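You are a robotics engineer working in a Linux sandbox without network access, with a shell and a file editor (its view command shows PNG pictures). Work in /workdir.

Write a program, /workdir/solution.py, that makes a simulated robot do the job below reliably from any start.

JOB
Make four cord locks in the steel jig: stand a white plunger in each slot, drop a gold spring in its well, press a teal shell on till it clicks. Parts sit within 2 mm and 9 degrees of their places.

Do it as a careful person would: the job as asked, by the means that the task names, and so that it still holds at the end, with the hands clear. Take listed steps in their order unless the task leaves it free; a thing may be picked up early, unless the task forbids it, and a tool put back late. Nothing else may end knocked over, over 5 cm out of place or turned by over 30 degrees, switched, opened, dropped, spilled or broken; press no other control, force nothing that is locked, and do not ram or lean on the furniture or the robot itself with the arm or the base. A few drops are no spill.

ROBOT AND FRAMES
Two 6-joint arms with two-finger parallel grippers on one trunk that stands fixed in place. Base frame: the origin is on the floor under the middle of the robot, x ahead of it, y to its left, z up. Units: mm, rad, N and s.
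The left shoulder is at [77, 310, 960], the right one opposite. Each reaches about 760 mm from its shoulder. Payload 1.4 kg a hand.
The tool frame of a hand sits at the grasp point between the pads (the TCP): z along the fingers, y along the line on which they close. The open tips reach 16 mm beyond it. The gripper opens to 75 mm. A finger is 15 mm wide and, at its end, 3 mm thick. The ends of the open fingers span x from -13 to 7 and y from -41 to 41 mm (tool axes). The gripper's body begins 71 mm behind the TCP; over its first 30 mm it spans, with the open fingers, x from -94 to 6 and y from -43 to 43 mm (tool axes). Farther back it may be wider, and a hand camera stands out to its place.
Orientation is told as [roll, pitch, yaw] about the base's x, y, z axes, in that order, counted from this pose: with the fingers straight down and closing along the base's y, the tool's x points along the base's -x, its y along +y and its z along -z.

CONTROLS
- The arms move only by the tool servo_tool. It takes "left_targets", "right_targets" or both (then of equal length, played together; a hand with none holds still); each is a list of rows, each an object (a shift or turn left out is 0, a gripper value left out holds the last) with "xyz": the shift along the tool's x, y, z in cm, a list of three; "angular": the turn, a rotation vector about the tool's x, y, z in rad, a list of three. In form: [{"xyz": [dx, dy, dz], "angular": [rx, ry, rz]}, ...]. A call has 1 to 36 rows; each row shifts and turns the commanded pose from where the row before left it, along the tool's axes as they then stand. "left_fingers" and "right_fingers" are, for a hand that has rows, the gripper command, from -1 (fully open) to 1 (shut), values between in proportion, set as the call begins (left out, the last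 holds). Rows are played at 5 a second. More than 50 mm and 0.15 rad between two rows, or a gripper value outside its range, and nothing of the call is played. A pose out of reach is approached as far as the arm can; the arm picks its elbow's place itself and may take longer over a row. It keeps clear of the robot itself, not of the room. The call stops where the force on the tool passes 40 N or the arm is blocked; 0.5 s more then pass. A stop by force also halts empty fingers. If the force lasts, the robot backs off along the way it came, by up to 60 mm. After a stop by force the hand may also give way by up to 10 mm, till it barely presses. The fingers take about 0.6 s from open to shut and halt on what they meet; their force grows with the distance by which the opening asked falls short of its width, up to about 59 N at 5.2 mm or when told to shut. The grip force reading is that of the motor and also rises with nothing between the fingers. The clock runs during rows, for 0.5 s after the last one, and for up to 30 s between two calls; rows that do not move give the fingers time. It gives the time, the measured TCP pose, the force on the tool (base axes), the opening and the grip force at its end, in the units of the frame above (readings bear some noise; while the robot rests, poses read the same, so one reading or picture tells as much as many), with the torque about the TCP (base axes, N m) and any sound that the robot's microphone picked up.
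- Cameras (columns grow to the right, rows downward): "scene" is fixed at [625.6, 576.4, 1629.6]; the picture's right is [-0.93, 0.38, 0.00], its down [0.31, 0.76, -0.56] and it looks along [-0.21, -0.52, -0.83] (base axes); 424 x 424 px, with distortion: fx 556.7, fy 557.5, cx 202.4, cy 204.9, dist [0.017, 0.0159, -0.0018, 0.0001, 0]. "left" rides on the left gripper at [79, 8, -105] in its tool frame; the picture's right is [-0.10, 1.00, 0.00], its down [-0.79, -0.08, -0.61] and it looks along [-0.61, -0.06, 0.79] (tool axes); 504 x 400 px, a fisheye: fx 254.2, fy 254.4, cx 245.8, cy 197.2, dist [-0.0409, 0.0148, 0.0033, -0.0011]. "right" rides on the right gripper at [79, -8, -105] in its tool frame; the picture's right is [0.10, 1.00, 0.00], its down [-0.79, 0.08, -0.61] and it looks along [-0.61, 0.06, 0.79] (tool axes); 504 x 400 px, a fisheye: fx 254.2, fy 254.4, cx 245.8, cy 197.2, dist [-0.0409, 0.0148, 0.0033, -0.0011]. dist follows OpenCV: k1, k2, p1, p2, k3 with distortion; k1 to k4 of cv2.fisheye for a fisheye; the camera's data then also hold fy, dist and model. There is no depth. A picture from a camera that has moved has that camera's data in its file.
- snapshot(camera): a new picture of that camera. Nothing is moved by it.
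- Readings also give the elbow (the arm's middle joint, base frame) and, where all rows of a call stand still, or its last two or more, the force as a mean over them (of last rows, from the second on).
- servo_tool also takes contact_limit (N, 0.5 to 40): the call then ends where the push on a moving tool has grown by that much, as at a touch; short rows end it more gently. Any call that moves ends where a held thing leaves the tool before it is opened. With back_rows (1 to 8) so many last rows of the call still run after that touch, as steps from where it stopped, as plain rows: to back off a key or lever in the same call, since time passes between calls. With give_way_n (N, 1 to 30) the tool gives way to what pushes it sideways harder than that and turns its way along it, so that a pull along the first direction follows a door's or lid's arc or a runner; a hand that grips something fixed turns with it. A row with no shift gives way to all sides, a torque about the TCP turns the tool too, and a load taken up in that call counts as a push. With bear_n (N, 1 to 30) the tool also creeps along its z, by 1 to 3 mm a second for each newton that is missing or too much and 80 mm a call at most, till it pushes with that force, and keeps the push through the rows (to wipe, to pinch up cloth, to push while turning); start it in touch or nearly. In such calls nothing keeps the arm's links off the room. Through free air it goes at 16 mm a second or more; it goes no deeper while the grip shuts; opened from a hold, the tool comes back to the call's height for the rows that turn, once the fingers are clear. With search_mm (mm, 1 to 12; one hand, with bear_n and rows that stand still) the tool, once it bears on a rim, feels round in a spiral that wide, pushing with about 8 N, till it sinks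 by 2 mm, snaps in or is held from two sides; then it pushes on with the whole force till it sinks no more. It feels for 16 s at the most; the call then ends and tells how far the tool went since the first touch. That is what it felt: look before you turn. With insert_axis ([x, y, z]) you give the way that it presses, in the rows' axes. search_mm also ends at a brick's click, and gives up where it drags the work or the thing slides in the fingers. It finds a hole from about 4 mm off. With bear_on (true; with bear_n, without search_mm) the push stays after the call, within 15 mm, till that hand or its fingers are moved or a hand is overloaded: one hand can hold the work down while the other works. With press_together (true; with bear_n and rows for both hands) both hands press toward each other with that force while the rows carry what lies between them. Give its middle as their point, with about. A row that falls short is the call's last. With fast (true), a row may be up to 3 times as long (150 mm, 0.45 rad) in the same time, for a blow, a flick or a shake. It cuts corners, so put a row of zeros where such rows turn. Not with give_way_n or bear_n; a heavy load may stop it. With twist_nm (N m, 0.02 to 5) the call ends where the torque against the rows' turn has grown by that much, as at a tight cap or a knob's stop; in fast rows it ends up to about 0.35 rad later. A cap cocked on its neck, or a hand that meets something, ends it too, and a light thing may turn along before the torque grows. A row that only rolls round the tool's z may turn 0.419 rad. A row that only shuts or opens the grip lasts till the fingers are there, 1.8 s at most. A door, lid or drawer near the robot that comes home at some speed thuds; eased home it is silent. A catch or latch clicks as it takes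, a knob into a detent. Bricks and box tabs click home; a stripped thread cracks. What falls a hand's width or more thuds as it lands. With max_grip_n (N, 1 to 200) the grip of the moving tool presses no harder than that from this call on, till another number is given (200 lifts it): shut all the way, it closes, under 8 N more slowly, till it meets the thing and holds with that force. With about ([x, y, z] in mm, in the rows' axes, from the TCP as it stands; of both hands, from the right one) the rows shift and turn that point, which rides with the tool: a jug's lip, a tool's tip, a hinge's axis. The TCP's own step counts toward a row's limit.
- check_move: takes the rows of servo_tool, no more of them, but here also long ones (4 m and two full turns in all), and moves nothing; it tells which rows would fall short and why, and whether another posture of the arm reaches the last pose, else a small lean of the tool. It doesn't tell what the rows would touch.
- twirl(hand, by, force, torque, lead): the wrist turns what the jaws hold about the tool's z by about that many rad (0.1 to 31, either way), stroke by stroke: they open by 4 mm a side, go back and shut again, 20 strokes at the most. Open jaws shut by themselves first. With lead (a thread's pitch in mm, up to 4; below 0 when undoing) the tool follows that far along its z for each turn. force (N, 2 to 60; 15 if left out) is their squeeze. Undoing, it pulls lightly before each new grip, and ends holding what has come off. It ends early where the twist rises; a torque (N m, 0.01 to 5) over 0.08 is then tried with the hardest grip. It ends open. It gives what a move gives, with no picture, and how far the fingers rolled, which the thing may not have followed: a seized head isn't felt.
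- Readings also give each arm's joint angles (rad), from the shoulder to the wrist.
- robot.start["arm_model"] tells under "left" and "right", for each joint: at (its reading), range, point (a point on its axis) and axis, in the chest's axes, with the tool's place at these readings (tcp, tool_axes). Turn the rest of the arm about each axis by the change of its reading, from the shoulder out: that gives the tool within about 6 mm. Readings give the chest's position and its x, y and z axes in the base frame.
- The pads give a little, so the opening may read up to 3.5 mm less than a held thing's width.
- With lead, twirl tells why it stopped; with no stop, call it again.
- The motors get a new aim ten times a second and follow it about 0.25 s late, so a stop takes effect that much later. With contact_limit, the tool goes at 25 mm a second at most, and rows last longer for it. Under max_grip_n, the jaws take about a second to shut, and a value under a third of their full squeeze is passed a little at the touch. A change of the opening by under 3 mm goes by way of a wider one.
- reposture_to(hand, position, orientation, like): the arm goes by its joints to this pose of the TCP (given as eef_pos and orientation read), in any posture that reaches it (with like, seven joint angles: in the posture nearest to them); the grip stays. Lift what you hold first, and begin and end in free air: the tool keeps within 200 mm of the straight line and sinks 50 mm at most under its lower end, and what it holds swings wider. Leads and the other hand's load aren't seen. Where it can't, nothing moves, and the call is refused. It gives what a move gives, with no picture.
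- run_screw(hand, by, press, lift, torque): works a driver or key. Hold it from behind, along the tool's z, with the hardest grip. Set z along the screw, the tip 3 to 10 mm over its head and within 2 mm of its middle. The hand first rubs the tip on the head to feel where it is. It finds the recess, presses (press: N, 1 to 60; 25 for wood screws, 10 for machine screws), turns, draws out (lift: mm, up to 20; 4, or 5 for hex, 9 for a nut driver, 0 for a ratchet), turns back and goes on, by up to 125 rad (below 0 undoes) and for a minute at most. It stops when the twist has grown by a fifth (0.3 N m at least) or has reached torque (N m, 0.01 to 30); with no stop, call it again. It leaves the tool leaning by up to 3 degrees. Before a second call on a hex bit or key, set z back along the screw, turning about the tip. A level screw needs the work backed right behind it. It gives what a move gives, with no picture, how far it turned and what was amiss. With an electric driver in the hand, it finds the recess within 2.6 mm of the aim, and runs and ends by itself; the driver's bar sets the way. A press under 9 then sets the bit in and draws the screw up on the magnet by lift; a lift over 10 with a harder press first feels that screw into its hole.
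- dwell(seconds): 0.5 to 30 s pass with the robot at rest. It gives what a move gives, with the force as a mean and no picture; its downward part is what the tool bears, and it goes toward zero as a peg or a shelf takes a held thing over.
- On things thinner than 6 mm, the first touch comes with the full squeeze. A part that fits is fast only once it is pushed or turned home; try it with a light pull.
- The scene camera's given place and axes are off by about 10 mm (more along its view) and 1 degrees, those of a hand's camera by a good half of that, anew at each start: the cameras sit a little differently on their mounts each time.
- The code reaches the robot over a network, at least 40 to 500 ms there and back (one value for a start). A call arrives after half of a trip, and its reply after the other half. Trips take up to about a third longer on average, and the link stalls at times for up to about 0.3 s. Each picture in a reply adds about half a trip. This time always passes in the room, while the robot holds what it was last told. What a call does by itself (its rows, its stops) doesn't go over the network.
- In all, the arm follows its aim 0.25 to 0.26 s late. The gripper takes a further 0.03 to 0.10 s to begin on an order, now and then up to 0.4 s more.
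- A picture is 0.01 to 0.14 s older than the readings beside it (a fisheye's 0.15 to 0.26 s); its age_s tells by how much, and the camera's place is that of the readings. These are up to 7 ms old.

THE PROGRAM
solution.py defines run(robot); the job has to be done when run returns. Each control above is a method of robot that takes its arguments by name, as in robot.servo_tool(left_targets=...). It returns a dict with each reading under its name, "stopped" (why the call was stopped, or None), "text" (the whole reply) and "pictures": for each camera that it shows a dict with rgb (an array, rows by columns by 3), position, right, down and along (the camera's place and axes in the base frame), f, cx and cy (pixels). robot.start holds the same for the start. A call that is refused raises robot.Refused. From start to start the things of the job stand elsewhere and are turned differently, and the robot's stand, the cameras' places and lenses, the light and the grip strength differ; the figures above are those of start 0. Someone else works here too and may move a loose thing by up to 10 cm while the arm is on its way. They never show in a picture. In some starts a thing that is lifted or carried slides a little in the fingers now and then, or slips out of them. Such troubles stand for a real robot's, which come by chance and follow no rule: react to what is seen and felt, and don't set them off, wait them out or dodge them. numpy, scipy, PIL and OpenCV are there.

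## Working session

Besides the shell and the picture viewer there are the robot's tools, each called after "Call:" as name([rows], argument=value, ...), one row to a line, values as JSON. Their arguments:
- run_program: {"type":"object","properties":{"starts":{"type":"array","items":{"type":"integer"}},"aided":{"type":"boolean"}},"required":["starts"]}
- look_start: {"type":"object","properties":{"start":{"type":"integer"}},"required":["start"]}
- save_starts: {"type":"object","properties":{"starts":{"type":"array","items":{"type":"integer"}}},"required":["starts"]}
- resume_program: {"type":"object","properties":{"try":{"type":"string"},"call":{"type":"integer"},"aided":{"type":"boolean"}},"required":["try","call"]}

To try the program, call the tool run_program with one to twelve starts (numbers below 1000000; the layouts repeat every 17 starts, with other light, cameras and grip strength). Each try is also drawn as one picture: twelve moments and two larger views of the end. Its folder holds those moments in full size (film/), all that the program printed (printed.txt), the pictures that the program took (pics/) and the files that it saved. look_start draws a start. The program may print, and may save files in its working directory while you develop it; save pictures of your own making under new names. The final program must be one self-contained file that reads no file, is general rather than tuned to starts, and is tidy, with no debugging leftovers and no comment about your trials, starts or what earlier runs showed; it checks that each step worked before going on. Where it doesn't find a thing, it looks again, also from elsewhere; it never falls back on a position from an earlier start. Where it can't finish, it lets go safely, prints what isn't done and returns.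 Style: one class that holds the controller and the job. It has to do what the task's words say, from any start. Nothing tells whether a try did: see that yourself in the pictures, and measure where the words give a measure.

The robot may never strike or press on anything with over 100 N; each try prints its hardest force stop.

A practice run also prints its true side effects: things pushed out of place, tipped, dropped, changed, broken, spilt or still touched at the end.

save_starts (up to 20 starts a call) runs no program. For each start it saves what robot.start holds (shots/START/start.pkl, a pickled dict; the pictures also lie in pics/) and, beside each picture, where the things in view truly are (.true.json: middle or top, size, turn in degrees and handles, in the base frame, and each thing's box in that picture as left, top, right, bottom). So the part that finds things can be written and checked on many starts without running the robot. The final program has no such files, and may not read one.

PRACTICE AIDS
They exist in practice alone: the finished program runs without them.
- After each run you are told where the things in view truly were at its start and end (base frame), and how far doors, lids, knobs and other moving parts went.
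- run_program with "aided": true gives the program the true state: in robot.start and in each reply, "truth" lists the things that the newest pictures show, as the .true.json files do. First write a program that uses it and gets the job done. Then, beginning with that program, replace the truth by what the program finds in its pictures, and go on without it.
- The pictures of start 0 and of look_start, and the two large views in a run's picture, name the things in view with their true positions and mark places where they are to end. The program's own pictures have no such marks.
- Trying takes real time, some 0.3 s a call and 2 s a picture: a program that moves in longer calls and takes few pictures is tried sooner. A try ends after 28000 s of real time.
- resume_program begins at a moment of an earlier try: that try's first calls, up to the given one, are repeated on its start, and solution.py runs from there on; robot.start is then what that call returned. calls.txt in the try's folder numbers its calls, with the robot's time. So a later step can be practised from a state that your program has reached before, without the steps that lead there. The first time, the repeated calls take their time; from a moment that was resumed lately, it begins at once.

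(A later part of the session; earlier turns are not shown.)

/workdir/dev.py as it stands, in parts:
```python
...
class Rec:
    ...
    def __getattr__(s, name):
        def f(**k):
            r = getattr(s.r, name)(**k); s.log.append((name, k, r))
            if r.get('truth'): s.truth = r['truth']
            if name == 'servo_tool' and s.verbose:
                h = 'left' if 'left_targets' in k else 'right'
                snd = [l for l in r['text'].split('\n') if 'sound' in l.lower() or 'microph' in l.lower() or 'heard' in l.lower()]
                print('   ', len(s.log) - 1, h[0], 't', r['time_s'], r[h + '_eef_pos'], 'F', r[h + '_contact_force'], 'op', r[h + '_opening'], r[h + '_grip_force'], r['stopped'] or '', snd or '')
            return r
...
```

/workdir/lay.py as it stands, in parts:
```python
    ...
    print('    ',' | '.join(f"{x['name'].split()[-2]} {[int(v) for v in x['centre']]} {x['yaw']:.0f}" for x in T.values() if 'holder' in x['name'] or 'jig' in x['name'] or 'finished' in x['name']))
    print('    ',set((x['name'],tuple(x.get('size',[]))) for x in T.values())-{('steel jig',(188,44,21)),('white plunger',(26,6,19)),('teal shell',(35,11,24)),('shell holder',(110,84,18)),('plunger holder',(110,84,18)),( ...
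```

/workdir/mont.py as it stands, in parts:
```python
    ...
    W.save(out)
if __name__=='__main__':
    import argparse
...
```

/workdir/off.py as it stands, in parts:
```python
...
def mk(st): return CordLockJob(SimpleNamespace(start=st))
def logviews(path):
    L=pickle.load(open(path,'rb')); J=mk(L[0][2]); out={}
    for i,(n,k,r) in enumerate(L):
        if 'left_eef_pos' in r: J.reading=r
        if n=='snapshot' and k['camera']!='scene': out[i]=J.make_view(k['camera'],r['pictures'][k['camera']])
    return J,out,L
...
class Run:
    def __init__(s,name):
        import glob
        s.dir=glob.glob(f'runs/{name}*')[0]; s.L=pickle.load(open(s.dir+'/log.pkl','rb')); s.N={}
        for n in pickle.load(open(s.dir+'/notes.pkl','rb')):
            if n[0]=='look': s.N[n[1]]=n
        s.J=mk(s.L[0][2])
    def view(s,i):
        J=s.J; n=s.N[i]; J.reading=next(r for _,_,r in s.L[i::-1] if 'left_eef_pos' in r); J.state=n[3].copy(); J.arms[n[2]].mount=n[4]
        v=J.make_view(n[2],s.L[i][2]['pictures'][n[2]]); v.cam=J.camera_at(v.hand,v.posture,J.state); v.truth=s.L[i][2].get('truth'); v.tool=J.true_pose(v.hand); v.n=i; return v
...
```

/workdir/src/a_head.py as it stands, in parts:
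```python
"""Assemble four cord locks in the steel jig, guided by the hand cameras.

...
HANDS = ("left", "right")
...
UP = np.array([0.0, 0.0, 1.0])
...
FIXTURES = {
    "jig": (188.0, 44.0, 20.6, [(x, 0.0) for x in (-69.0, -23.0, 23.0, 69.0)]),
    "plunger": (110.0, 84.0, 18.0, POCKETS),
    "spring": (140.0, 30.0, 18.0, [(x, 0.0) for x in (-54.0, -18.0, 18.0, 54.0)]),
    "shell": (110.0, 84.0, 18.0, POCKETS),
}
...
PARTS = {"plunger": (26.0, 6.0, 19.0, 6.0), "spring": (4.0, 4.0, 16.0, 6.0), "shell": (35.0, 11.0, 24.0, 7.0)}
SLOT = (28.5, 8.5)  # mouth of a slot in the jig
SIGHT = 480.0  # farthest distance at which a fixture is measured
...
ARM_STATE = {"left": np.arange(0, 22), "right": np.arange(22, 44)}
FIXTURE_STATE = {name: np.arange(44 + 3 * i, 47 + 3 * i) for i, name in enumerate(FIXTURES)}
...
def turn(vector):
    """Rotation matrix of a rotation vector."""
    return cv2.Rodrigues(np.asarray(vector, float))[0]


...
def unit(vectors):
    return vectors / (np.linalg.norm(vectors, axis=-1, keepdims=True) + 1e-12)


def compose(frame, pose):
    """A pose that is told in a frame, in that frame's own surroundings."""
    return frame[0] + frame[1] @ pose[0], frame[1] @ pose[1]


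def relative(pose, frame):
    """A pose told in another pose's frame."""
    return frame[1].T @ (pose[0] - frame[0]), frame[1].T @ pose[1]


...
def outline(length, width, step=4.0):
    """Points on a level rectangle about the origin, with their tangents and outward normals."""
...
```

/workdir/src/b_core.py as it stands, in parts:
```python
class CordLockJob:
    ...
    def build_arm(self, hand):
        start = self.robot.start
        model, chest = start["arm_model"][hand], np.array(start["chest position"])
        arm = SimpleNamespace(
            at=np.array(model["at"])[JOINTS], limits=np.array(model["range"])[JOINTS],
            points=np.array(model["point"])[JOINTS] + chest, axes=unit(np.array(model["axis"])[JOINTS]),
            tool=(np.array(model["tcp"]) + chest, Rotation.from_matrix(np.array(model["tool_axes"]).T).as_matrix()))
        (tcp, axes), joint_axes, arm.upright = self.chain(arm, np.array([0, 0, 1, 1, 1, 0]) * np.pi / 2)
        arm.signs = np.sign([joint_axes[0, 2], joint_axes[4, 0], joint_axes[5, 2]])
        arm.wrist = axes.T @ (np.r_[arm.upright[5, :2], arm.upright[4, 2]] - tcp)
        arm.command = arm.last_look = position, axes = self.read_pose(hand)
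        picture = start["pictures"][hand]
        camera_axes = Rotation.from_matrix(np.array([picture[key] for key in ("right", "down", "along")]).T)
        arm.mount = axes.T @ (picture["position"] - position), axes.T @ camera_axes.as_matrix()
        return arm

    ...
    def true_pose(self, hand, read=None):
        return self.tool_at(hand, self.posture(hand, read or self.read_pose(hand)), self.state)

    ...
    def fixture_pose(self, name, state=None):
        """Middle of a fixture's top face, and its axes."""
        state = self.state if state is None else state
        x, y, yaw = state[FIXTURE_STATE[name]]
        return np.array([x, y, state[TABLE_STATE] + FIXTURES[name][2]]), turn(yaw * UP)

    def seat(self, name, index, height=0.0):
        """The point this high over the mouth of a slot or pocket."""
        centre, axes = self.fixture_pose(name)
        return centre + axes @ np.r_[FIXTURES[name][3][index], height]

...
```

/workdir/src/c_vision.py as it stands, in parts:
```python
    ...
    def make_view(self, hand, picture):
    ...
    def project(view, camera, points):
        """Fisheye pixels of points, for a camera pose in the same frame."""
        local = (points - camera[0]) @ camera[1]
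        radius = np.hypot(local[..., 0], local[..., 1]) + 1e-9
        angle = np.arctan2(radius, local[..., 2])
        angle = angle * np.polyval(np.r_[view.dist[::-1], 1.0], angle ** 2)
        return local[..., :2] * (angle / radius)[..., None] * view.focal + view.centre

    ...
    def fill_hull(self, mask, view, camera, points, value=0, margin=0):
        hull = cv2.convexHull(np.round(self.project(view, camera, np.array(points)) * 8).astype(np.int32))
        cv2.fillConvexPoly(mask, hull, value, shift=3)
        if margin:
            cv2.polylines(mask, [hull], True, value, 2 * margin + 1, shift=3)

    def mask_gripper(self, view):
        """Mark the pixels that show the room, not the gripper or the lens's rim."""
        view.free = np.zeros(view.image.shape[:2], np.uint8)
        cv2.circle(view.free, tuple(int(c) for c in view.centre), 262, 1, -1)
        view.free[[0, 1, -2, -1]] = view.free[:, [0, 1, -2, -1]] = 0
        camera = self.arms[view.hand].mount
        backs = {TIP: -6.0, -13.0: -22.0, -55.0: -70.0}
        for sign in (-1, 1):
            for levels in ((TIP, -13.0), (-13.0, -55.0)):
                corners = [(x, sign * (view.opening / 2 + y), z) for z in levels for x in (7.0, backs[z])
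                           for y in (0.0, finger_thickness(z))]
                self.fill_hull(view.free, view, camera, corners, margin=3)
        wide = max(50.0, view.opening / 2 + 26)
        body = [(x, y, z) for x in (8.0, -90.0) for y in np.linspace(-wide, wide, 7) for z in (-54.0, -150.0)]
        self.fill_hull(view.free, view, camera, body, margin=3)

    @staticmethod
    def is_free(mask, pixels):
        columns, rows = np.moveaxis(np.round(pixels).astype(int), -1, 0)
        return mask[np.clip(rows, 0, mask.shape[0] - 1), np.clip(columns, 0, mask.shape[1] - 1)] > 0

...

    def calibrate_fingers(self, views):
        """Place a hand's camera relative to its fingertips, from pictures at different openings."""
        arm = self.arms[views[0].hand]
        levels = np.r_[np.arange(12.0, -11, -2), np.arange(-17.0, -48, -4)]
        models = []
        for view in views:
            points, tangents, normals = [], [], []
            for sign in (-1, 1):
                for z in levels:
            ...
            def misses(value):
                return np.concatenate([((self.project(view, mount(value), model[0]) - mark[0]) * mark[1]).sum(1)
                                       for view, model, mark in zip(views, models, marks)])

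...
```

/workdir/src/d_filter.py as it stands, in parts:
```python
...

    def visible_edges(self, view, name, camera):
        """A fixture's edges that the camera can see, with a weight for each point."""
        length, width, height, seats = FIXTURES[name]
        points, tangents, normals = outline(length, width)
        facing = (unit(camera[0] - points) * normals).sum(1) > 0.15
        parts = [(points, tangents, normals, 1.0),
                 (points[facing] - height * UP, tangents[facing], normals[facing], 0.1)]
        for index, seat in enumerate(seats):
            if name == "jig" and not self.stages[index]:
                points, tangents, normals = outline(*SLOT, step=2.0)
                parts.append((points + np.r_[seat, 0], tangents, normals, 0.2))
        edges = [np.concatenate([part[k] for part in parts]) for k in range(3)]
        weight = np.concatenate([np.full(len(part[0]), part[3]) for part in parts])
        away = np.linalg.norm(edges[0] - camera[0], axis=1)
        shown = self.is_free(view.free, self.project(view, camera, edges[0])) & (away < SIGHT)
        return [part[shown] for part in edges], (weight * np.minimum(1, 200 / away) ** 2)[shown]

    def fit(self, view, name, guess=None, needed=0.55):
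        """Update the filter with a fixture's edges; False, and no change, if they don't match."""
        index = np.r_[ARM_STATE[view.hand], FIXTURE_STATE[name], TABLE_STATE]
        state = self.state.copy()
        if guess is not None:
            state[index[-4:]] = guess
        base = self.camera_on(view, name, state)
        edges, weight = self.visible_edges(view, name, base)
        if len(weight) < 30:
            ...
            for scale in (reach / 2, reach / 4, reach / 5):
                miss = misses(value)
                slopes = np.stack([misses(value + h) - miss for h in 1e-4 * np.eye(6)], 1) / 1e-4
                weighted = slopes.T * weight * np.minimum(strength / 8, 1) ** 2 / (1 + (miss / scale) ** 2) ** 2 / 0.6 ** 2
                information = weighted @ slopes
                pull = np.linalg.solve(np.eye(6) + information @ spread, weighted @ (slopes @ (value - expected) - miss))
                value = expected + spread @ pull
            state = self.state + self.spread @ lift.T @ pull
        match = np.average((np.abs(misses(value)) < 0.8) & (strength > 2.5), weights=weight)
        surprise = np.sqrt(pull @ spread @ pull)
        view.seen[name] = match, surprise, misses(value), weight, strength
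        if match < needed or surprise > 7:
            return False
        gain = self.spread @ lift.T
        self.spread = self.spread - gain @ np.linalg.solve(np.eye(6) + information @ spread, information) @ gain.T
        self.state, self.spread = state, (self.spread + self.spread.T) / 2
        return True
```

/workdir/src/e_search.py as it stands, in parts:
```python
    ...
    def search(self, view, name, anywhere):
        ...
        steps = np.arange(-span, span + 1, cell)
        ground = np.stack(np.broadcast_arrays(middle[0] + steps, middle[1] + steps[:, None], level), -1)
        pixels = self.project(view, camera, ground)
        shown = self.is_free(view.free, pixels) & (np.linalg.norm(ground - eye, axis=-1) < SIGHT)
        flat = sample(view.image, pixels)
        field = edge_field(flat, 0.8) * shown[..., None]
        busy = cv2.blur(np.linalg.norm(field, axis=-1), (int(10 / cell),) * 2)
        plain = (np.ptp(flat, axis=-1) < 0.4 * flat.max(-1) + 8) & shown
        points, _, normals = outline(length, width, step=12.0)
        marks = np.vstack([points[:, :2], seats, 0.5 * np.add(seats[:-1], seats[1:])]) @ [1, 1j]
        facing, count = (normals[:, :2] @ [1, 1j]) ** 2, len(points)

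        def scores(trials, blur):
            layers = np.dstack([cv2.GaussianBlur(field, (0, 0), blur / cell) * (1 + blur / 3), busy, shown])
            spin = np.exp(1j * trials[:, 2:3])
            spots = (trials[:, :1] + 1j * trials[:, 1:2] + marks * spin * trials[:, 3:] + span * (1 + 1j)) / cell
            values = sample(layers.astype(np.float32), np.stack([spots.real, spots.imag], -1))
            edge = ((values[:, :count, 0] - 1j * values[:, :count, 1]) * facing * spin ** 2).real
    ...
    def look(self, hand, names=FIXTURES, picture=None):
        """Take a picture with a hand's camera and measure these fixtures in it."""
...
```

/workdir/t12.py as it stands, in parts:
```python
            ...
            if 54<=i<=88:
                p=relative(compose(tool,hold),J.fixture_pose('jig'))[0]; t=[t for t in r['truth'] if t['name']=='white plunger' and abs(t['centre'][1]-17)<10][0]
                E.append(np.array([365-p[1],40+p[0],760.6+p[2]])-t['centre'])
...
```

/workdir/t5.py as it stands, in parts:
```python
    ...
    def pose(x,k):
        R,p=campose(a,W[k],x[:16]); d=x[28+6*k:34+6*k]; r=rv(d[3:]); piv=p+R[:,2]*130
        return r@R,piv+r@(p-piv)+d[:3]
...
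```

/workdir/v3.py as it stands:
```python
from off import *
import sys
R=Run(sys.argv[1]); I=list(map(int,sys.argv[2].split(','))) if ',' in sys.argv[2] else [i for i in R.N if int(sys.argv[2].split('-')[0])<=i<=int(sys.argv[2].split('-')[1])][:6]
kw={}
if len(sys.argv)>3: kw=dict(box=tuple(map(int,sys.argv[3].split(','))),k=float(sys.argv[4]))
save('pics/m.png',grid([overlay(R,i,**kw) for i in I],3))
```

View /workdir/pics/m.png

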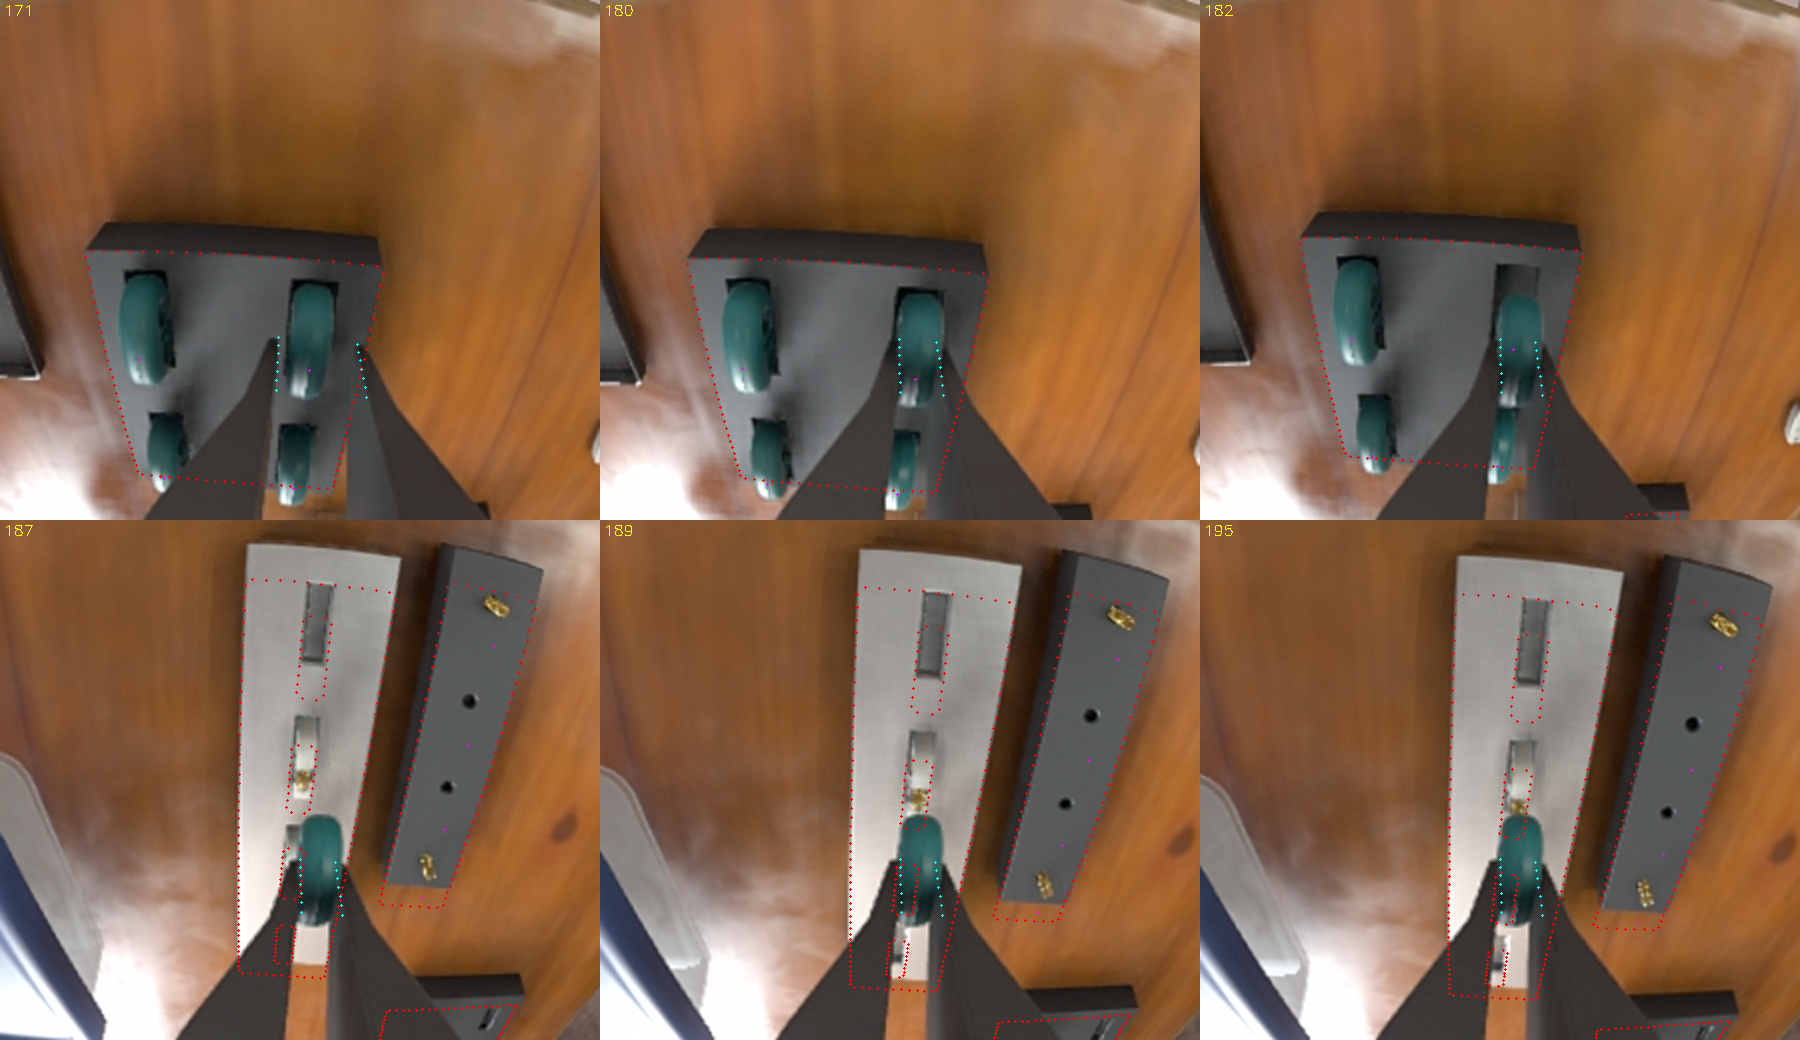

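```bash
cd /workdir; python3 - <<'E'
s=open('src/d_filter.py').read()
old=s[s.index("    def visible_edges"):s.index("    def fit(")]
new='''    def standing(self, name):
        """Lower and upper corners of the parts that stand in a fixture, in its frame."""
        if name == "jig":
            items = [(kind, slot, SEATED[kind]) for slot in range(4) for kind in list(PARTS)[:self.stages[slot]]]
        else:
            items = [(name, pocket, -PARTS[name][3]) for pocket in self.stock[name]]
        half = {kind: np.array([size[0] / 2 + 1.5, size[1] / 2 + 1.5, 0]) for kind, size in PARTS.items()}
        return [(np.r_[FIXTURES[name][3][index], foot] - half[kind],
                 np.r_[FIXTURES[name][3][index], foot + PARTS[kind][2]] + half[kind]) for kind, index, foot in items]

    def visible_edges(self, view, name, camera):
        """A fixture's edges that the camera can see, with a weight for each point."""
        length, width, height, seats = FIXTURES[name]
        points, tangents, normals = outline(length, width)
        facing = (unit(camera[0] - points) * normals).sum(1) > 0.15
        parts = [(points, tangents, normals, 1.0),
                 (points[facing] - height * UP, tangents[facing], normals[facing], 0.1)]
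        if name == "jig":
            points, tangents, normals = outline(*SLOT, step=2.0)
            parts += [(points + np.r_[seat, 0], tangents, normals, 0.2) for seat in seats]
        edges = [np.concatenate([part[k] for part in parts]) for k in range(3)]
        weight = np.concatenate([np.full(len(part[0]), part[3]) for part in parts])
        sight = camera[0] - edges[0]
        away = np.linalg.norm(sight, axis=1)
        shown = self.is_free(view.free, self.project(view, camera, edges[0])) & (away < SIGHT)
        for corners in self.standing(name):
            enter, leave = np.sort((np.array(corners)[:, None] - edges[0]) / (sight + 1e-9), 0)
            shown &= np.maximum(enter.max(1), 0) > leave.min(1)
        return [part[shown] for part in edges], (weight * np.minimum(1, 200 / away) ** 2)[shown]

'''
s=s.replace(old,new)
s=s.replace('''        match = np.average((np.abs(misses(value)) < 0.8) & (strength > 2.5), weights=weight)
''','''        hits, ends = (np.abs(misses(value)) < 0.9) & (strength > 2.5), edges[2][:, 0] != 0
        match = min((weight * hits)[side].sum() / (weight[side].sum() + 0.3) for side in (ends, ~ends))
''')
open('src/d_filter.py','w').write(s)
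s=open('src/a_head.py').read()
s=s.replace('''SLOT = (''','''SEATED = {"plunger": -5.5, "spring": 2.4, "shell": 0.2}  # height of a fitted part's foot over the jig's top
SLOT = (''')
open('src/a_head.py','w').write(s)
s=open('src/b_core.py').read()
s=s.replace("        arm.command = arm.last_look","        arm.held = None\n        arm.command = arm.last_look")
open('src/b_core.py','w').write(s)
s=open('src/c_vision.py').read()
s=s.replace('''        self.fill_hull(view.free, view, camera, body, margin=3)
''','''        self.fill_hull(view.free, view, camera, body, margin=3)
        if held := self.arms[view.hand].held:
            corners = np.mgrid[-0.5:1, -0.5:1, 0:2].reshape(3, -1).T * PARTS[held.name][:3]
            self.fill_hull(view.free, view, camera, held.pose[0] + corners @ held.pose[1].T, margin=3)
''')
open('src/c_vision.py','w').write(s)
s=open('src/e_search.py').read()
s=s.replace('''        points, _, normals = outline(length, width, step=12.0)
''','''        sides, ends = outline(length, width, step=length / 12), outline(length, width, step=width / 8)
        points, normals = (np.vstack([sides[k][sides[2][:, 0] == 0], ends[k][ends[2][:, 0] != 0]]) for k in (0, 2))
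''')
open('src/e_search.py','w').write(s)
E
sh build.sh
cat > ev.py <<'E'
from off import *
import sys,glob,re
def replay(run,setup=None,verbose=False):
    d=glob.glob(f'runs/{run}*')[0]; L=pickle.load(open(d+'/log.pkl','rb')); st=L[0][2]; J=mk(st); notes=pickle.load(open(d+'/notes.pkl','rb'))
    if setup: setup(J)
    H={n[1]:n[2] for n in notes if n[0]=='hold'}; out=[]
    for h in HANDS: J.calibrate_fingers([J.make_view(h,st['pictures'][h])]); J.look(h,picture=st['pictures'][h])
    NM={'plunger':'white plunger','spring':'gold spring','shell':'teal shell'}
    for i,(n,k,r) in enumerate(L):
        if 'left_eef_pos' in r: J.reading=r
        for h in HANDS:
            a=J.arms[h]
            if a.held and k.get(h+'_fingers',1)<0.99:
                p=compose(J.true_pose(h),a.held.pose)[0]; s=np.argmin([np.linalg.norm(J.seat('jig',s)-p) for s in range(4)]); J.stages[s]+=1; a.held=None
        if n=='snapshot':
            h=k['camera']; a=J.arms[h]; v=J.look(h,picture=r['pictures'][h]); tool=J.true_pose(h); msg=''
            if i in H:
                nm=H[i]; s=np.argmin([np.linalg.norm(J.seat(nm,s)-tool[0]) for s in range(4)]); J.stock[nm].remove(s)
                a.held=SimpleNamespace(name=nm,pose=relative((J.seat(nm,s,-PARTS[nm][3]),J.fixture_pose(nm)[1]),tool),first=True)
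            if a.held and r.get('truth'):
                nm=a.held.name; c=compose(compose(tool,a.held.pose),(np.array([0,0,PARTS[nm][2]/2]),np.eye(3)))
                fx='jig' if np.linalg.norm(c[0]-J.fixture_pose('jig')[0])<np.linalg.norm(c[0]-J.fixture_pose(nm)[0]) else nm
                F=[t for t in st['truth']+r['truth'] if t['name']==('steel jig' if fx=='jig' else nm+' holder')]
                T=[t for t in r['truth'] if t['name']==NM[nm]]
                if F and T and fx in v.matched:
                    F=F[-1]; fp=J.fixture_pose(fx); y=np.radians(F['yaw']); y+=np.pi*np.round((J.state[FIXTURE_STATE[fx]][2]-y)/np.pi)
                    est=compose((np.r_[F['centre'][:2],740+FIXTURES[fx][2]],turn(y*UP)),relative(c,fp))[0]
                    t=min(T,key=lambda t:np.linalg.norm(est-t['centre'])); e=est-t['centre']
                    hd=unit((tool[1]@[-1,0,0])*[1,1,0]); e=np.array([e@hd,e@np.cross(UP,hd),e[2]])
                    if np.linalg.norm(e)<15: out.append((run,i,nm,fx,e,J.reading[h+'_contact_force'][2],a.held.first,est[2])); msg=f'{nm} {fx} err {e}'
                a.held.first=False
            if verbose: print(i,h[0],{n:(round(float(m[0]),2),round(float(m[1]),1)) for n,m in v.seen.items()},set(v.seen)-v.matched or '',J.state[ARM_STATE[h]][16:19],msg)
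    return J,out
if __name__=='__main__':
    J,out=replay(sys.argv[1],verbose=True); print(J.state[-1])
    for h in HANDS: x=J.state[ARM_STATE[h]]; print(x[:3],np.degrees(x[3:16]))
E
python3 ev.py 008_start1 | cut -c1-200
```

```text
3 l {'jig': (0.8, 1.0), 'plunger': (0.99, 2.3), 'spring': (0.84, 0.6)}  [ 0.04  0.21 -0.01] 
5 l {'jig': (0.81, 0.8), 'plunger': (0.73, 1.5)}  [0.28 0.36 0.08] 
8 l {'jig': (0.86, 0.7), 'plunger': (0.96, 3.0)}  [0.24 1.1  0.2 ] 
13 l {'jig': (0.85, 0.5), 'plunger': (0.83, 1.4)}  [0.25 1.2  0.03] plunger plunger err [-0.64  0.31 -0.5 ]
15 l {'jig': (0.82, 1.1), 'plunger': (0.75, 0.7)}  [-0.08  0.8  -0.22] plunger plunger err [ 0.14 -0.01 -0.69]
20 l {'jig': (0.57, 2.2), 'spring': (0.77, 3.3), 'shell': (0.71, 3.1)}  [-0.56  0.51  0.14] plunger jig err [ 0.68  0.22 -1.59]
22 l {'jig': (0.91, 1.4), 'spring': (0.84, 0.9), 'shell': (0.9, 1.3)}  [-0.69  0.63  0.27] plunger jig err [-0.79  0.23 -1.18]
24 l {'jig': (0.91, 1.5), 'spring': (0.81, 0.5), 'shell': (0.94, 0.8)}  [-0.88  0.71  0.24] plunger jig err [-0.85  0.15 -1.42]
29 l {'jig': (0.9, 1.0), 'spring': (0.81, 0.6), 'shell': (0.9, 0.4)}  [-0.73  0.71  0.08] plunger jig err [-0.89 -0.05 -1.68]
31 l {'jig': (0.89, 1.7), 'spring': (0.85, 1.2), 'shell': (0.75, 0.9)} {'shell'} [-0.47  0.7   0.61] plunger jig err [-0.21  0.08 -1.91]
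35 l {'jig': (0.75, 2.2), 'spring': (0.82, 0.9), 'shell': (0.87, 0.4)}  [-0.65  0.83 -0.32] 
39 l {'jig': (0.77, 1.2), 'plunger': (0.96, 1.0), 'spring': (0.04, 0.0)} {'spring'} [ 0.48  0.49 -0.16] 
41 l {'plunger': (0.94, 1.2)}  [0.29 0.67 0.27] 
44 l {'plunger': (0.86, 0.6)}  [0.25 0.59 0.3 ] 
46 l {'plunger': (0.93, 0.6)}  [0.22 0.68 0.3 ] plunger plunger err [ 0.74  0.64 -0.5 ]
48 l {'jig': (0.79, 0.5), 'plunger': (0.97, 1.1)} {'jig'} [-0.16  0.49 -0.08] plunger plunger err [-0.19  0.44 -0.53]
53 l {'jig': (0.98, 1.3), 'spring': (0.96, 1.7)}  [ 0.06 -0.61  0.5 ] plunger jig err [ 0.52  0.65 -0.92]
55 l {'jig': (0.98, 1.6), 'spring': (0.94, 1.0)}  [-0.58 -0.26  0.35] plunger jig err [ 0.23  0.42 -1.55]
57 l {'jig': (0.94, 2.2), 'spring': (0.94, 1.6)}  [-1.17  0.16  0.42] plunger jig err [ 0.42 -1.04 -0.72]
59 l {'jig': (0.92, 1.8), 'spring': (0.96, 0.5)}  [-1.48  0.21 -0.01] plunger jig err [-0.13 -1.   -2.05]
61 l {'jig': (0.76, 2.6), 'spring': (0.96, 0.9)}  [-0.26 -0.12  0.69] plunger jig err [-0.18  0.09 -1.9 ]
65 l {'jig': (0.9, 1.8), 'spring': (0.96, 0.6)}  [-0.52  0.16 -0.35] 
69 l {'jig': (0.86, 1.3), 'spring': (0.97, 2.9), 'shell': (0.66, 0.2)}  [0.01 0.55 0.18] 
71 l {'jig': (0.87, 2.2), 'spring': (0.98, 2.3)}  [0.32 1.23 0.05] 
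76 l {'jig': (0.88, 0.9), 'spring': (0.95, 2.3)}  [ 0.04  0.98 -0.13] 
80 l {'jig': (0.87, 1.3), 'spring': (0.97, 2.6)}  [-0.45  0.5  -0.05] spring spring err [ 0.23  0.22 -1.  ]
82 l {'jig': (0.82, 1.1), 'spring': (0.98, 1.2)}  [-0.56  0.51 -0.42] spring spring err [-0.19  0.99 -0.42]
87 l {'jig': (0.94, 1.4), 'spring': (0.98, 1.4), 'shell': (0.84, 1.5)}  [-0.62 -0.19  0.46] spring jig err [-0.19  0.62 -1.65]
89 l {'jig': (0.93, 0.6), 'spring': (0.97, 1.4), 'shell': (0.8, 1.0)}  [-0.49 -0.18  0.42] spring jig err [-0.24  0.24 -1.14]
98 l {'jig': (0.93, 2.2), 'spring': (0.97, 0.7), 'shell': (0.88, 0.9)}  [-0.21  0.27 -0.04] spring jig err [-0.18  0.12 -1.58]
101 l {'jig': (0.92, 1.9), 'spring': (0.98, 0.9), 'shell': (0.89, 0.7)}  [ 0.08  0.65 -0.04] spring jig err [-0.06 -0.18 -1.27]
103 l {'jig': (0.93, 1.3), 'spring': (0.97, 1.5), 'shell': (0.8, 0.5)}  [0.01 0.39 0.44] spring jig err [-0.41  0.42 -1.23]
105 l {'jig': (0.92, 1.3), 'spring': (0.98, 1.2), 'shell': (0.86, 0.6)}  [-0.18  0.05  0.32] spring jig err [-0.47  0.51 -1.54]
107 l {'jig': (0.92, 1.3), 'spring': (0.97, 0.7), 'shell': (0.89, 0.3)}  [0.03 0.29 0.3 ] spring jig err [ 0.06 -0.14 -1.47]
109 l {'jig': (0.93, 1.5), 'spring': (0.97, 0.9), 'shell': (0.89, 0.3)}  [0.22 0.59 0.39] spring jig err [ 0.1  -0.   -1.35]
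112 l {'jig': (0.93, 1.9), 'spring': (0.97, 0.7), 'shell': (0.86, 0.3)}  [ 0.14  0.86 -0.42] 
116 l {'jig': (0.87, 2.2), 'spring': (0.97, 1.2), 'shell': (0.87, 0.2)}  [ 0.89  0.6  -0.42] 
118 l {'jig': (0.87, 2.2), 'spring': (0.95, 0.9)}  [1.1  0.98 0.25] 
122 l {'jig': (0.84, 1.2), 'spring': (0.95, 1.2)}  [0.32 0.48 0.19] 
124 l {'jig': (0.85, 0.9), 'spring': (0.94, 0.7)}  [0.51 0.69 0.14] spring spring err [-0.22 -0.22  0.  ]
126 l {'jig': (0.85, 1.5), 'spring': (0.97, 0.6)}  [ 0.28  0.64 -0.53] spring spring err [-0.18  0.61 -0.53]
131 l {'jig': (0.9, 1.1), 'plunger': (0.97, 1.8), 'spring': (0.98, 1.5), 'shell': (0.88, 0.3)}  [-0.34 -0.65  0.05] spring jig err [-0.02 -0.16 -1.55]
133 l {'jig': (0.9, 0.5), 'plunger': (0.97, 1.2), 'spring': (0.98, 1.3), 'shell': (0.89, 0.3)}  [-0.26 -0.46  0.15] spring jig err [-0.09  0.56 -0.52]
135 l {'jig': (0.9, 2.0), 'plunger': (0.97, 0.9), 'spring': (0.98, 1.5), 'shell': (0.89, 0.4)}  [-0.65 -1.12  0.26] spring jig err [ 0.05  0.3  -0.87]
144 l {'jig': (0.88, 2.6), 'plunger': (0.97, 0.9), 'spring': (0.97, 0.7), 'shell': (0.86, 0.3)}  [-0.36 -0.54 -0.53] spring jig err [ 0.31  0.28 -0.61]
146 l {'jig': (0.9, 2.2), 'spring': (0.98, 1.5), 'shell': (0.84, 0.7)}  [-0.27 -0.27  0.48] spring jig err [ 0.21  0.58 -0.83]
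148 l {'jig': (0.89, 1.0), 'spring': (0.98, 1.1), 'shell': (0.9, 0.5)}  [-0.21 -0.37  0.25] spring jig err [-0.23 -0.12 -1.06]
150 l {'jig': (0.89, 1.2), 'spring': (0.98, 1.0), 'shell': (0.88, 0.8)}  [ 0.1  -0.15  0.21] spring jig err [ 0.09 -0.36 -1.21]
152 l {'jig': (0.89, 1.0), 'spring': (0.98, 1.2), 'shell': (0.8, 0.7)}  [-0.1  -0.44  0.11] spring jig err [ 0.25  0.61 -0.82]
155 l {'jig': (0.9, 1.6), 'plunger': (0.97, 0.5), 'spring': (0.98, 1.0), 'shell': (0.87, 0.3)}  [-0.35 -0.41 -0.5 ] 
160 r {'jig': (0.8, 0.4), 'shell': (0.99, 2.1)}  [-0.12 -0.12 -0.  ] 
162 r {'shell': (0.99, 1.5)}  [ 0.09 -0.48 -0.14] 
171 r {'shell': (0.97, 1.4)}  [-0.05  0.08 -0.1 ] 
180 r {'shell': (0.99, 1.7)}  [-0.12 -0.23 -0.36] shell shell err [ 0.37 -1.45  0.  ]
182 r {'shell': (0.99, 1.5)}  [-0.09 -0.56 -0.64] shell shell err [ 0.18 -0.92 -0.33]
187 r {'jig': (0.89, 1.4), 'plunger': (0.95, 0.3), 'spring': (0.37, 2.1)} {'spring'} [ 0.19 -0.33 -0.13] shell jig err [ 0.67 -0.51 -1.27]
189 r {'jig': (0.91, 0.7), 'plunger': (0.94, 0.4), 'spring': (0.67, 2.4)}  [ 0.11 -0.31 -0.44] shell jig err [ 0.65 -0.49 -0.93]
195 r {'jig': (0.88, 1.3), 'plunger': (0.93, 0.2), 'spring': (0.7, 1.6)}  [ 0.46 -0.28 -0.62] shell jig err [ 1.29 -1.42 -0.87]
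196 r {'jig': (0.87, 2.7), 'plunger': (0.93, 0.2), 'spring': (0.83, 1.7)}  [ 0.06 -0.77 -0.8 ] shell jig err [ 0.62 -0.81 -1.26]
198 r {'jig': (0.89, 1.4), 'plunger': (0.92, 0.5), 'spring': (0.7, 1.0)}  [ 0.17 -0.7  -0.37] shell jig err [-0.16 -0.01 -1.57]
200 r {'jig': (0.91, 1.3), 'plunger': (0.9, 0.6), 'spring': (0.76, 1.7)}  [ 0.45 -0.68 -0.58] shell jig err [ 0.13 -0.32 -0.8 ]
202 r {'jig': (0.93, 1.0), 'plunger': (0.89, 0.5), 'spring': (0.57, 1.2)}  [ 0.35 -0.66 -0.38] shell jig err [ 0.25 -0.41 -1.14]
204 r {'jig': (0.85, 1.5), 'spring': (0.43, 1.4)} {'spring'} [ 0.63 -0.62 -0.07] shell jig err [ 0.7  -0.53 -1.43]
206 r {'jig': (0.87, 1.9), 'plunger': (0.85, 0.7), 'spring': (0.56, 1.3)}  [ 0.23 -0.32  0.17] shell jig err [ 0.7  -0.86 -1.75]
208 r {'jig': (0.86, 2.4), 'spring': (0.5, 1.3)} {'spring'} [ 0.64 -0.37  0.66] shell jig err [-0.04 -0.35 -1.52]
210 r {'jig': (0.86, 2.5), 'spring': (0.5, 1.2)} {'spring'} [ 0.84 -0.38  1.27] shell jig err [-0.04 -0.38 -1.31]
214 r {'jig': (0.7, 3.7), 'spring': (0.83, 2.8)}  [ 0.16 -0.91 -0.74] 
218 r {'jig': (0.91, 1.0), 'spring': (0.94, 0.7), 'shell': (0.98, 1.7)}  [-0.54 -0.16 -0.44] 
220 r {'jig': (0.87, 0.3), 'spring': (0.93, 1.5), 'shell': (0.9, 1.7)}  [-0.11  0.   -0.  ] 
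223 r {'jig': (0.89, 1.0), 'spring': (0.95, 1.6), 'shell': (0.93, 1.2)}  [ 0.25 -0.51 -0.13] 
226 r {'jig': (0.84, 1.2), 'spring': (0.95, 1.1), 'shell': (0.94, 1.3)}  [ 0.14 -0.44 -0.38] shell shell err [ 0.72 -0.52  0.  ]
228 r {'jig': (0.88, 0.4), 'spring': (0.94, 1.3), 'shell': (0.92, 2.0)}  [-0.39 -0.21 -0.68] shell shell err [ 0.21 -0.32  0.52]
233 r {'jig': (0.92, 1.3), 'plunger': (0.63, 0.7), 'spring': (0.96, 1.6)}  [-0.05 -0.03 -0.55] shell jig err [ 1.23  0.32 -0.11]
235 r {'jig': (0.9, 0.9), 'plunger': (0.84, 0.3), 'spring': (0.96, 1.6)}  [-0.34  0.18 -0.46] shell jig err [ 1.09 -0.15 -0.82]
244 r {'jig': (0.21, 0.6), 'plunger': (0.83, 0.9), 'spring': (0.96, 0.6)} {'jig'} [-0.13 -0.01 -0.6 ] 
249 r {'jig': (0.87, 0.6), 'plunger': (0.75, 0.5), 'spring': (0.96, 1.4)}  [-0.03  0.16 -0.82] shell jig err [ 2.29 -0.87  0.67]
251 r {'jig': (0.52, 1.2), 'plunger': (0.78, 0.8), 'spring': (0.96, 0.7)} {'jig'} [-0.02  0.16 -0.42] 
253 r {'jig': (0.38, 0.8), 'plunger': (0.85, 0.2), 'spring': (0.96, 0.7)} {'jig'} [ 0.02  0.11 -0.15] 
255 r {'jig': (0.9, 1.0), 'plunger': (0.86, 0.7), 'spring': (0.96, 1.6)}  [-0.17  0.12 -0.09] shell jig err [ 0.57  0.47 -0.03]
257 r {'jig': (0.85, 1.3), 'plunger': (0.86, 0.8), 'spring': (0.96, 1.6)}  [0.16 0.23 0.05] shell jig err [ 0.55  0.33 -0.6 ]
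259 r {'jig': (0.85, 1.4), 'plunger': (0.86, 0.6), 'spring': (0.96, 1.1)}  [0.01 0.32 0.46] shell jig err [ 1.03  0.06 -0.47]
261 r {'jig': (0.85, 2.4), 'plunger': (0.86, 0.8), 'spring': (0.96, 1.0)}  [0.2  0.38 1.23] shell jig err [ 1.44 -0.2  -0.14]
263 r {'jig': (0.86, 2.1), 'plunger': (0.86, 0.1), 'spring': (0.96, 0.9)}  [0.46 0.36 1.63] shell jig err [ 0.8  -0.16 -0.08]
267 r {'jig': (0.22, 3.5), 'plunger': (0.24, 3.3), 'spring': (0.0, 1.4)} {'jig', 'spring', 'plunger'} [0.35 0.28 1.24] 
738.2882050938844
[ 0.56  0.17 -1.59] [-0.12  0.15 -0.1  -0.83 -0.36 -0.05 -0.75  1.72  2.45  0.05  0.07  0.11  0.01]
[-0.33  0.81  1.49] [ 0.1   0.3  -0.3   2.17 -1.14 -1.01 -3.62  1.61 -3.97  0.04  0.27 -0.07  0.08]
```

```bash
cd /workdir; cat > t13.py <<'E'
from ev import *
import sys
g=float(sys.argv[1])
def setup(J):
    fe=J.find_edges
    def fe2(view,*a):
        if not hasattr(view,'lin'): view.lin=np.float32(128*(view.image/128)**g/g)
        w=SimpleNamespace(**view.__dict__); w.image=view.lin; return fe(w,*a)
    J.find_edges=fe2
for run in ('008_start1','008_start3'):
    J,o=replay(run,setup)
    for nm in PARTS:
        E=np.array([x[4] for x in o if x[2]==nm and x[3]=='jig' and x[5]<4]); print(g,run,nm,len(E),E.mean(0),E.std(0),round(J.state[-1],2))
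E
(python3 t13.py 1; python3 t13.py 1.8) > /tmp/a.txt & (python3 t13.py 1.4; python3 t13.py 2.2) > /tmp/b.txt; wait; cat /tmp/a.txt /tmp/b.txt
```

```text
1.0 008_start1 plunger 8 [-0.1  -0.05 -1.39] [0.62 0.59 0.4 ] 738.29
1.0 008_start1 spring 16 [-0.05  0.21 -1.17] [0.22 0.32 0.34] 738.29
1.0 008_start1 shell 11 [ 0.78 -0.38 -0.74] [0.64 0.52 0.63] 738.29
1.0 008_start3 plunger 6 [ 0.35  0.19 -1.38] [0.76 0.52 1.49] 735.17
1.0 008_start3 spring 16 [-0.01  0.15 -1.34] [0.18 0.49 0.36] 735.17
1.0 008_start3 shell 12 [-0.24  0.37 -0.28] [0.35 0.46 0.31] 735.17
1.8 008_start1 plunger 8 [-0.54 -0.01 -0.05] [0.53 0.56 0.43] 740.22
1.8 008_start1 spring 16 [-0.55  0.08 -0.75] [0.3  0.34 0.32] 740.22
1.8 008_start1 shell 12 [ 0.4  -0.12  0.09] [0.47 0.49 0.59] 740.22
1.8 008_start3 plunger 5 [-0.51 -0.17  0.3 ] [0.67 0.44 1.13] 738.48
1.8 008_start3 spring 16 [-0.2  -0.05 -1.22] [0.19 0.45 0.51] 738.48
1.8 008_start3 shell 12 [-3.04  3.6   3.97] [1.09 0.56 0.86] 738.48
1.4 008_start1 plunger 5 [ 0.3  -0.08 -0.68] [0.35 0.71 0.49] 739.81
1.4 008_start1 spring 16 [-0.26  0.17 -0.98] [0.24 0.33 0.34] 739.81
1.4 008_start1 shell 12 [ 0.54 -0.25 -0.28] [0.51 0.5  0.58] 739.81
1.4 008_start3 plunger 6 [ 0.1   0.02 -0.72] [0.79 0.48 1.4 ] 735.72
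1.4 008_start3 spring 16 [-0.19  0.1  -1.21] [0.17 0.44 0.39] 735.72
1.4 008_start3 shell 10 [-0.38  0.62  0.21] [0.49 0.43 0.34] 735.72
2.2 008_start1 plunger 8 [-0.7  -0.05  0.5 ] [0.51 0.54 0.47] 739.64
2.2 008_start1 spring 16 [-0.91  0.02 -0.76] [0.43 0.37 0.43] 739.64
2.2 008_start1 shell 12 [ 0.22 -0.    0.82] [0.47 0.5  0.47] 739.64
2.2 008_start3 plunger 5 [-0.79 -0.31  0.84] [0.8  0.39 1.09] 739.24
2.2 008_start3 spring 16 [-0.02 -0.11 -1.46] [0.34 0.44 0.76] 739.24
2.2 008_start3 shell 13 [-2.98  3.79  4.16] [1.22 0.55 1.06] 739.24
```

```bash
cd /workdir; python3 ev.py 008_start3 | cut -c1-180 | head -42; python3 v3.py 008_start3 3,5,14,17,22,24
```

```text
3 l {'jig': (0.89, 1.3), 'plunger': (0.93, 1.0)}  [0.02 0.2  0.03] 
5 l {'jig': (0.88, 1.8), 'plunger': (0.88, 2.4)}  [-0.24 -0.2   0.13] 
8 l {'jig': (0.76, 0.8), 'plunger': (0.99, 1.2)}  [-0.16 -0.09 -0.16] 
13 l {'jig': (0.8, 1.1), 'plunger': (0.92, 1.1)}  [-0.26  0.11 -0.06] plunger plunger err [-0.85 -0.53 -0.5 ]
15 l {'jig': (0.87, 0.3), 'plunger': (0.99, 0.3)}  [-0.26  0.03 -0.07] plunger plunger err [-0.07 -0.89 -0.55]
20 l {'jig': (0.69, 1.9), 'spring': (0.95, 2.2)}  [-0.36  0.02  0.22] plunger jig err [ 1.64  0.47 -3.7 ]
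22 l {'jig': (0.51, 3.4), 'spring': (0.95, 2.9)} {'jig'} [-0.94 -0.16  0.64] 
31 l {'jig': (0.69, 1.3), 'spring': (0.95, 1.5)}  [-0.66 -0.3   0.22] plunger jig err [ 0.81 -0.92 -3.21]
39 l {'jig': (0.22, 0.7), 'spring': (0.9, 1.0)} {'jig'} [-0.46 -0.12  0.03] 
41 l {'jig': (0.59, 1.3), 'spring': (0.95, 0.8)}  [-0.5  -0.16  0.35] plunger jig err [ 0.71 -0.39 -3.47]
45 l {'jig': (0.74, 1.2), 'spring': (0.91, 0.8)}  [-0.32  0.02 -0.24] 
49 l {'plunger': (0.98, 2.1)}  [ 0.29 -0.17 -1.02] 
51 l {'plunger': (0.97, 1.5)}  [ 0.6  -0.25 -0.8 ] 
54 l {'plunger': (0.95, 0.7)}  [ 0.6  -0.18 -0.82] 
64 l {'plunger': (0.9, 1.3)}  [ 0.5   0.07 -1.02] plunger plunger err [-1.02 -0.18 -0.5 ]
66 l {'plunger': (0.98, 1.0)}  [ 0.31  0.33 -0.92] plunger plunger err [-0.43 -0.56 -0.42]
71 l {'jig': (0.89, 1.0), 'spring': (0.95, 0.9)}  [0.51 0.26 0.36] plunger jig err [ 0.57  0.63 -0.24]
73 l {'jig': (0.92, 1.0), 'spring': (0.95, 0.7)}  [0.08 0.2  0.41] plunger jig err [-0.48  0.17 -0.55]
77 l {'jig': (0.87, 1.6), 'spring': (0.91, 0.3)}  [-0.21 -0.15  0.07] plunger jig err [-0.5   0.38  0.02]
84 l {'jig': (0.9, 2.2), 'spring': (0.92, 0.3)}  [-0.58 -0.61 -0.04] plunger jig err [ 0.04  0.43 -0.59]
86 l {'jig': (0.82, 1.8)}  [-0.35 -0.84  0.5 ] plunger jig err [-0.69  0.07 -0.77]
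90 l {'jig': (0.92, 1.4)}  [-0.59 -0.6  -0.16] 
94 l {'jig': (0.95, 1.1), 'spring': (0.97, 2.1), 'shell': (0.4, 1.4)} {'shell'} [-0.31 -0.16  0.32] 
96 l {'jig': (0.91, 0.9), 'spring': (0.98, 2.3), 'shell': (0.38, 1.3)} {'shell'} [-0.56 -0.22  0.41] 
99 l {'jig': (0.88, 1.4), 'spring': (0.97, 1.6), 'shell': (0.17, 0.9)} {'shell'} [-0.02  0.2   0.47] 
101 l {'jig': (0.89, 0.5), 'spring': (0.98, 1.4), 'shell': (0.17, 0.9)} {'shell'} [-0.2   0.15  0.4 ] spring spring err [ 0.25  0.28 -1.  ]
103 l {'jig': (0.91, 1.4), 'spring': (0.91, 0.9), 'shell': (0.17, 0.7)} {'shell'} [-0.41  0.16 -0.14] spring spring err [ 0.01  1.05 -0.9 ]
108 l {'jig': (0.93, 1.7), 'spring': (0.93, 1.8), 'shell': (0.76, 1.6)}  [0.44 1.17 0.13] spring jig err [-0.25  0.52 -1.76]
110 l {'jig': (0.91, 0.8), 'spring': (0.97, 1.4), 'shell': (0.87, 1.0)}  [ 0.26  1.12 -0.04] spring jig err [-0.08  0.51 -1.96]
119 l {'jig': (0.91, 3.0), 'spring': (0.95, 1.2), 'shell': (0.89, 0.3)}  [-0.64  0.27 -0.23] spring jig err [ 0.01  0.81 -1.86]
128 l {'jig': (0.91, 2.0), 'spring': (0.95, 0.7), 'shell': (0.87, 0.5)}  [-0.1   0.72 -0.28] spring jig err [ 0.1   0.59 -1.44]
130 l {'jig': (0.91, 1.0), 'spring': (0.94, 1.1), 'shell': (0.83, 0.6)}  [0.06 0.9  0.06] spring jig err [-0.43  0.17 -1.36]
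132 l {'jig': (0.91, 0.7), 'spring': (0.94, 0.8), 'shell': (0.86, 0.5)}  [0.17 0.86 0.05] spring jig err [-0.13  0.93 -1.68]
134 l {'jig': (0.91, 1.6), 'spring': (0.95, 1.2), 'shell': (0.85, 0.3)}  [ 0.51  1.14 -0.06] spring jig err [ 0.16  0.5  -1.17]
136 l {'jig': (0.92, 2.2), 'spring': (0.97, 1.2), 'shell': (0.82, 0.6)}  [0.42 0.53 0.65] spring jig err [ 0.05  0.64 -1.11]
139 l {'jig': (0.91, 2.9), 'spring': (0.97, 0.9), 'shell': (0.85, 0.2)}  [-0.53  0.72 -0.53] 
143 l {'jig': (0.88, 1.1), 'spring': (0.97, 1.2), 'shell': (0.8, 0.6)}  [0.34 0.19 0.08] 
145 l {'jig': (0.92, 1.0), 'spring': (0.96, 1.1)}  [-0.43 -0.36  0.32] 
151 l {'jig': (0.89, 0.6), 'spring': (0.96, 0.9)}  [-0.53 -0.3   0.22] 
155 l {'jig': (0.91, 0.7), 'spring': (0.95, 0.9)}  [-0.5  -0.18  0.39] spring spring err [-0.25 -0.28  0.  ]
157 l {'jig': (0.94, 2.0), 'spring': (0.95, 0.9), 'shell': (0.0, 0.1)} {'shell'} [ 0.26  0.42 -0.16] spring spring err [ 0.05 -0.95  0.3 ]
162 l {'jig': (0.91, 0.4), 'plunger': (0.81, 1.2), 'spring': (0.92, 1.7), 'shell': (0.79, 1.4)}  [ 0.27  0.1  -0.03] spring jig err [ 0.22 -0.67 -1.13]Traceback (most recent call last):
  File "/workdir/v3.py", line 6, in <module>
    save('pics/m.png',grid([overlay(R,i,**kw) for i in I],3))
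                            ~~~~~~~^^^^^^^^^^
  File "/workdir/off.py", line 39, in overlay
    J=R.J; v=R.view(i); im,d=crop(v,box,k)
             ~~~~~~^^^
  File "/workdir/off.py", line 27, in view
    J=s.J; n=s.N[i]; J.reading=next(r for _,_,r in s.L[i::-1] if 'left_eef_pos' in r); J.state=n[3].copy(); J.arms[n[2]].mount=n[4]
             ~~~^^^
KeyError: 14
```

```bash
cd /workdir; python3 v3.py 008_start3 3,8,13,20,31,41
```

```text
(no output)
```

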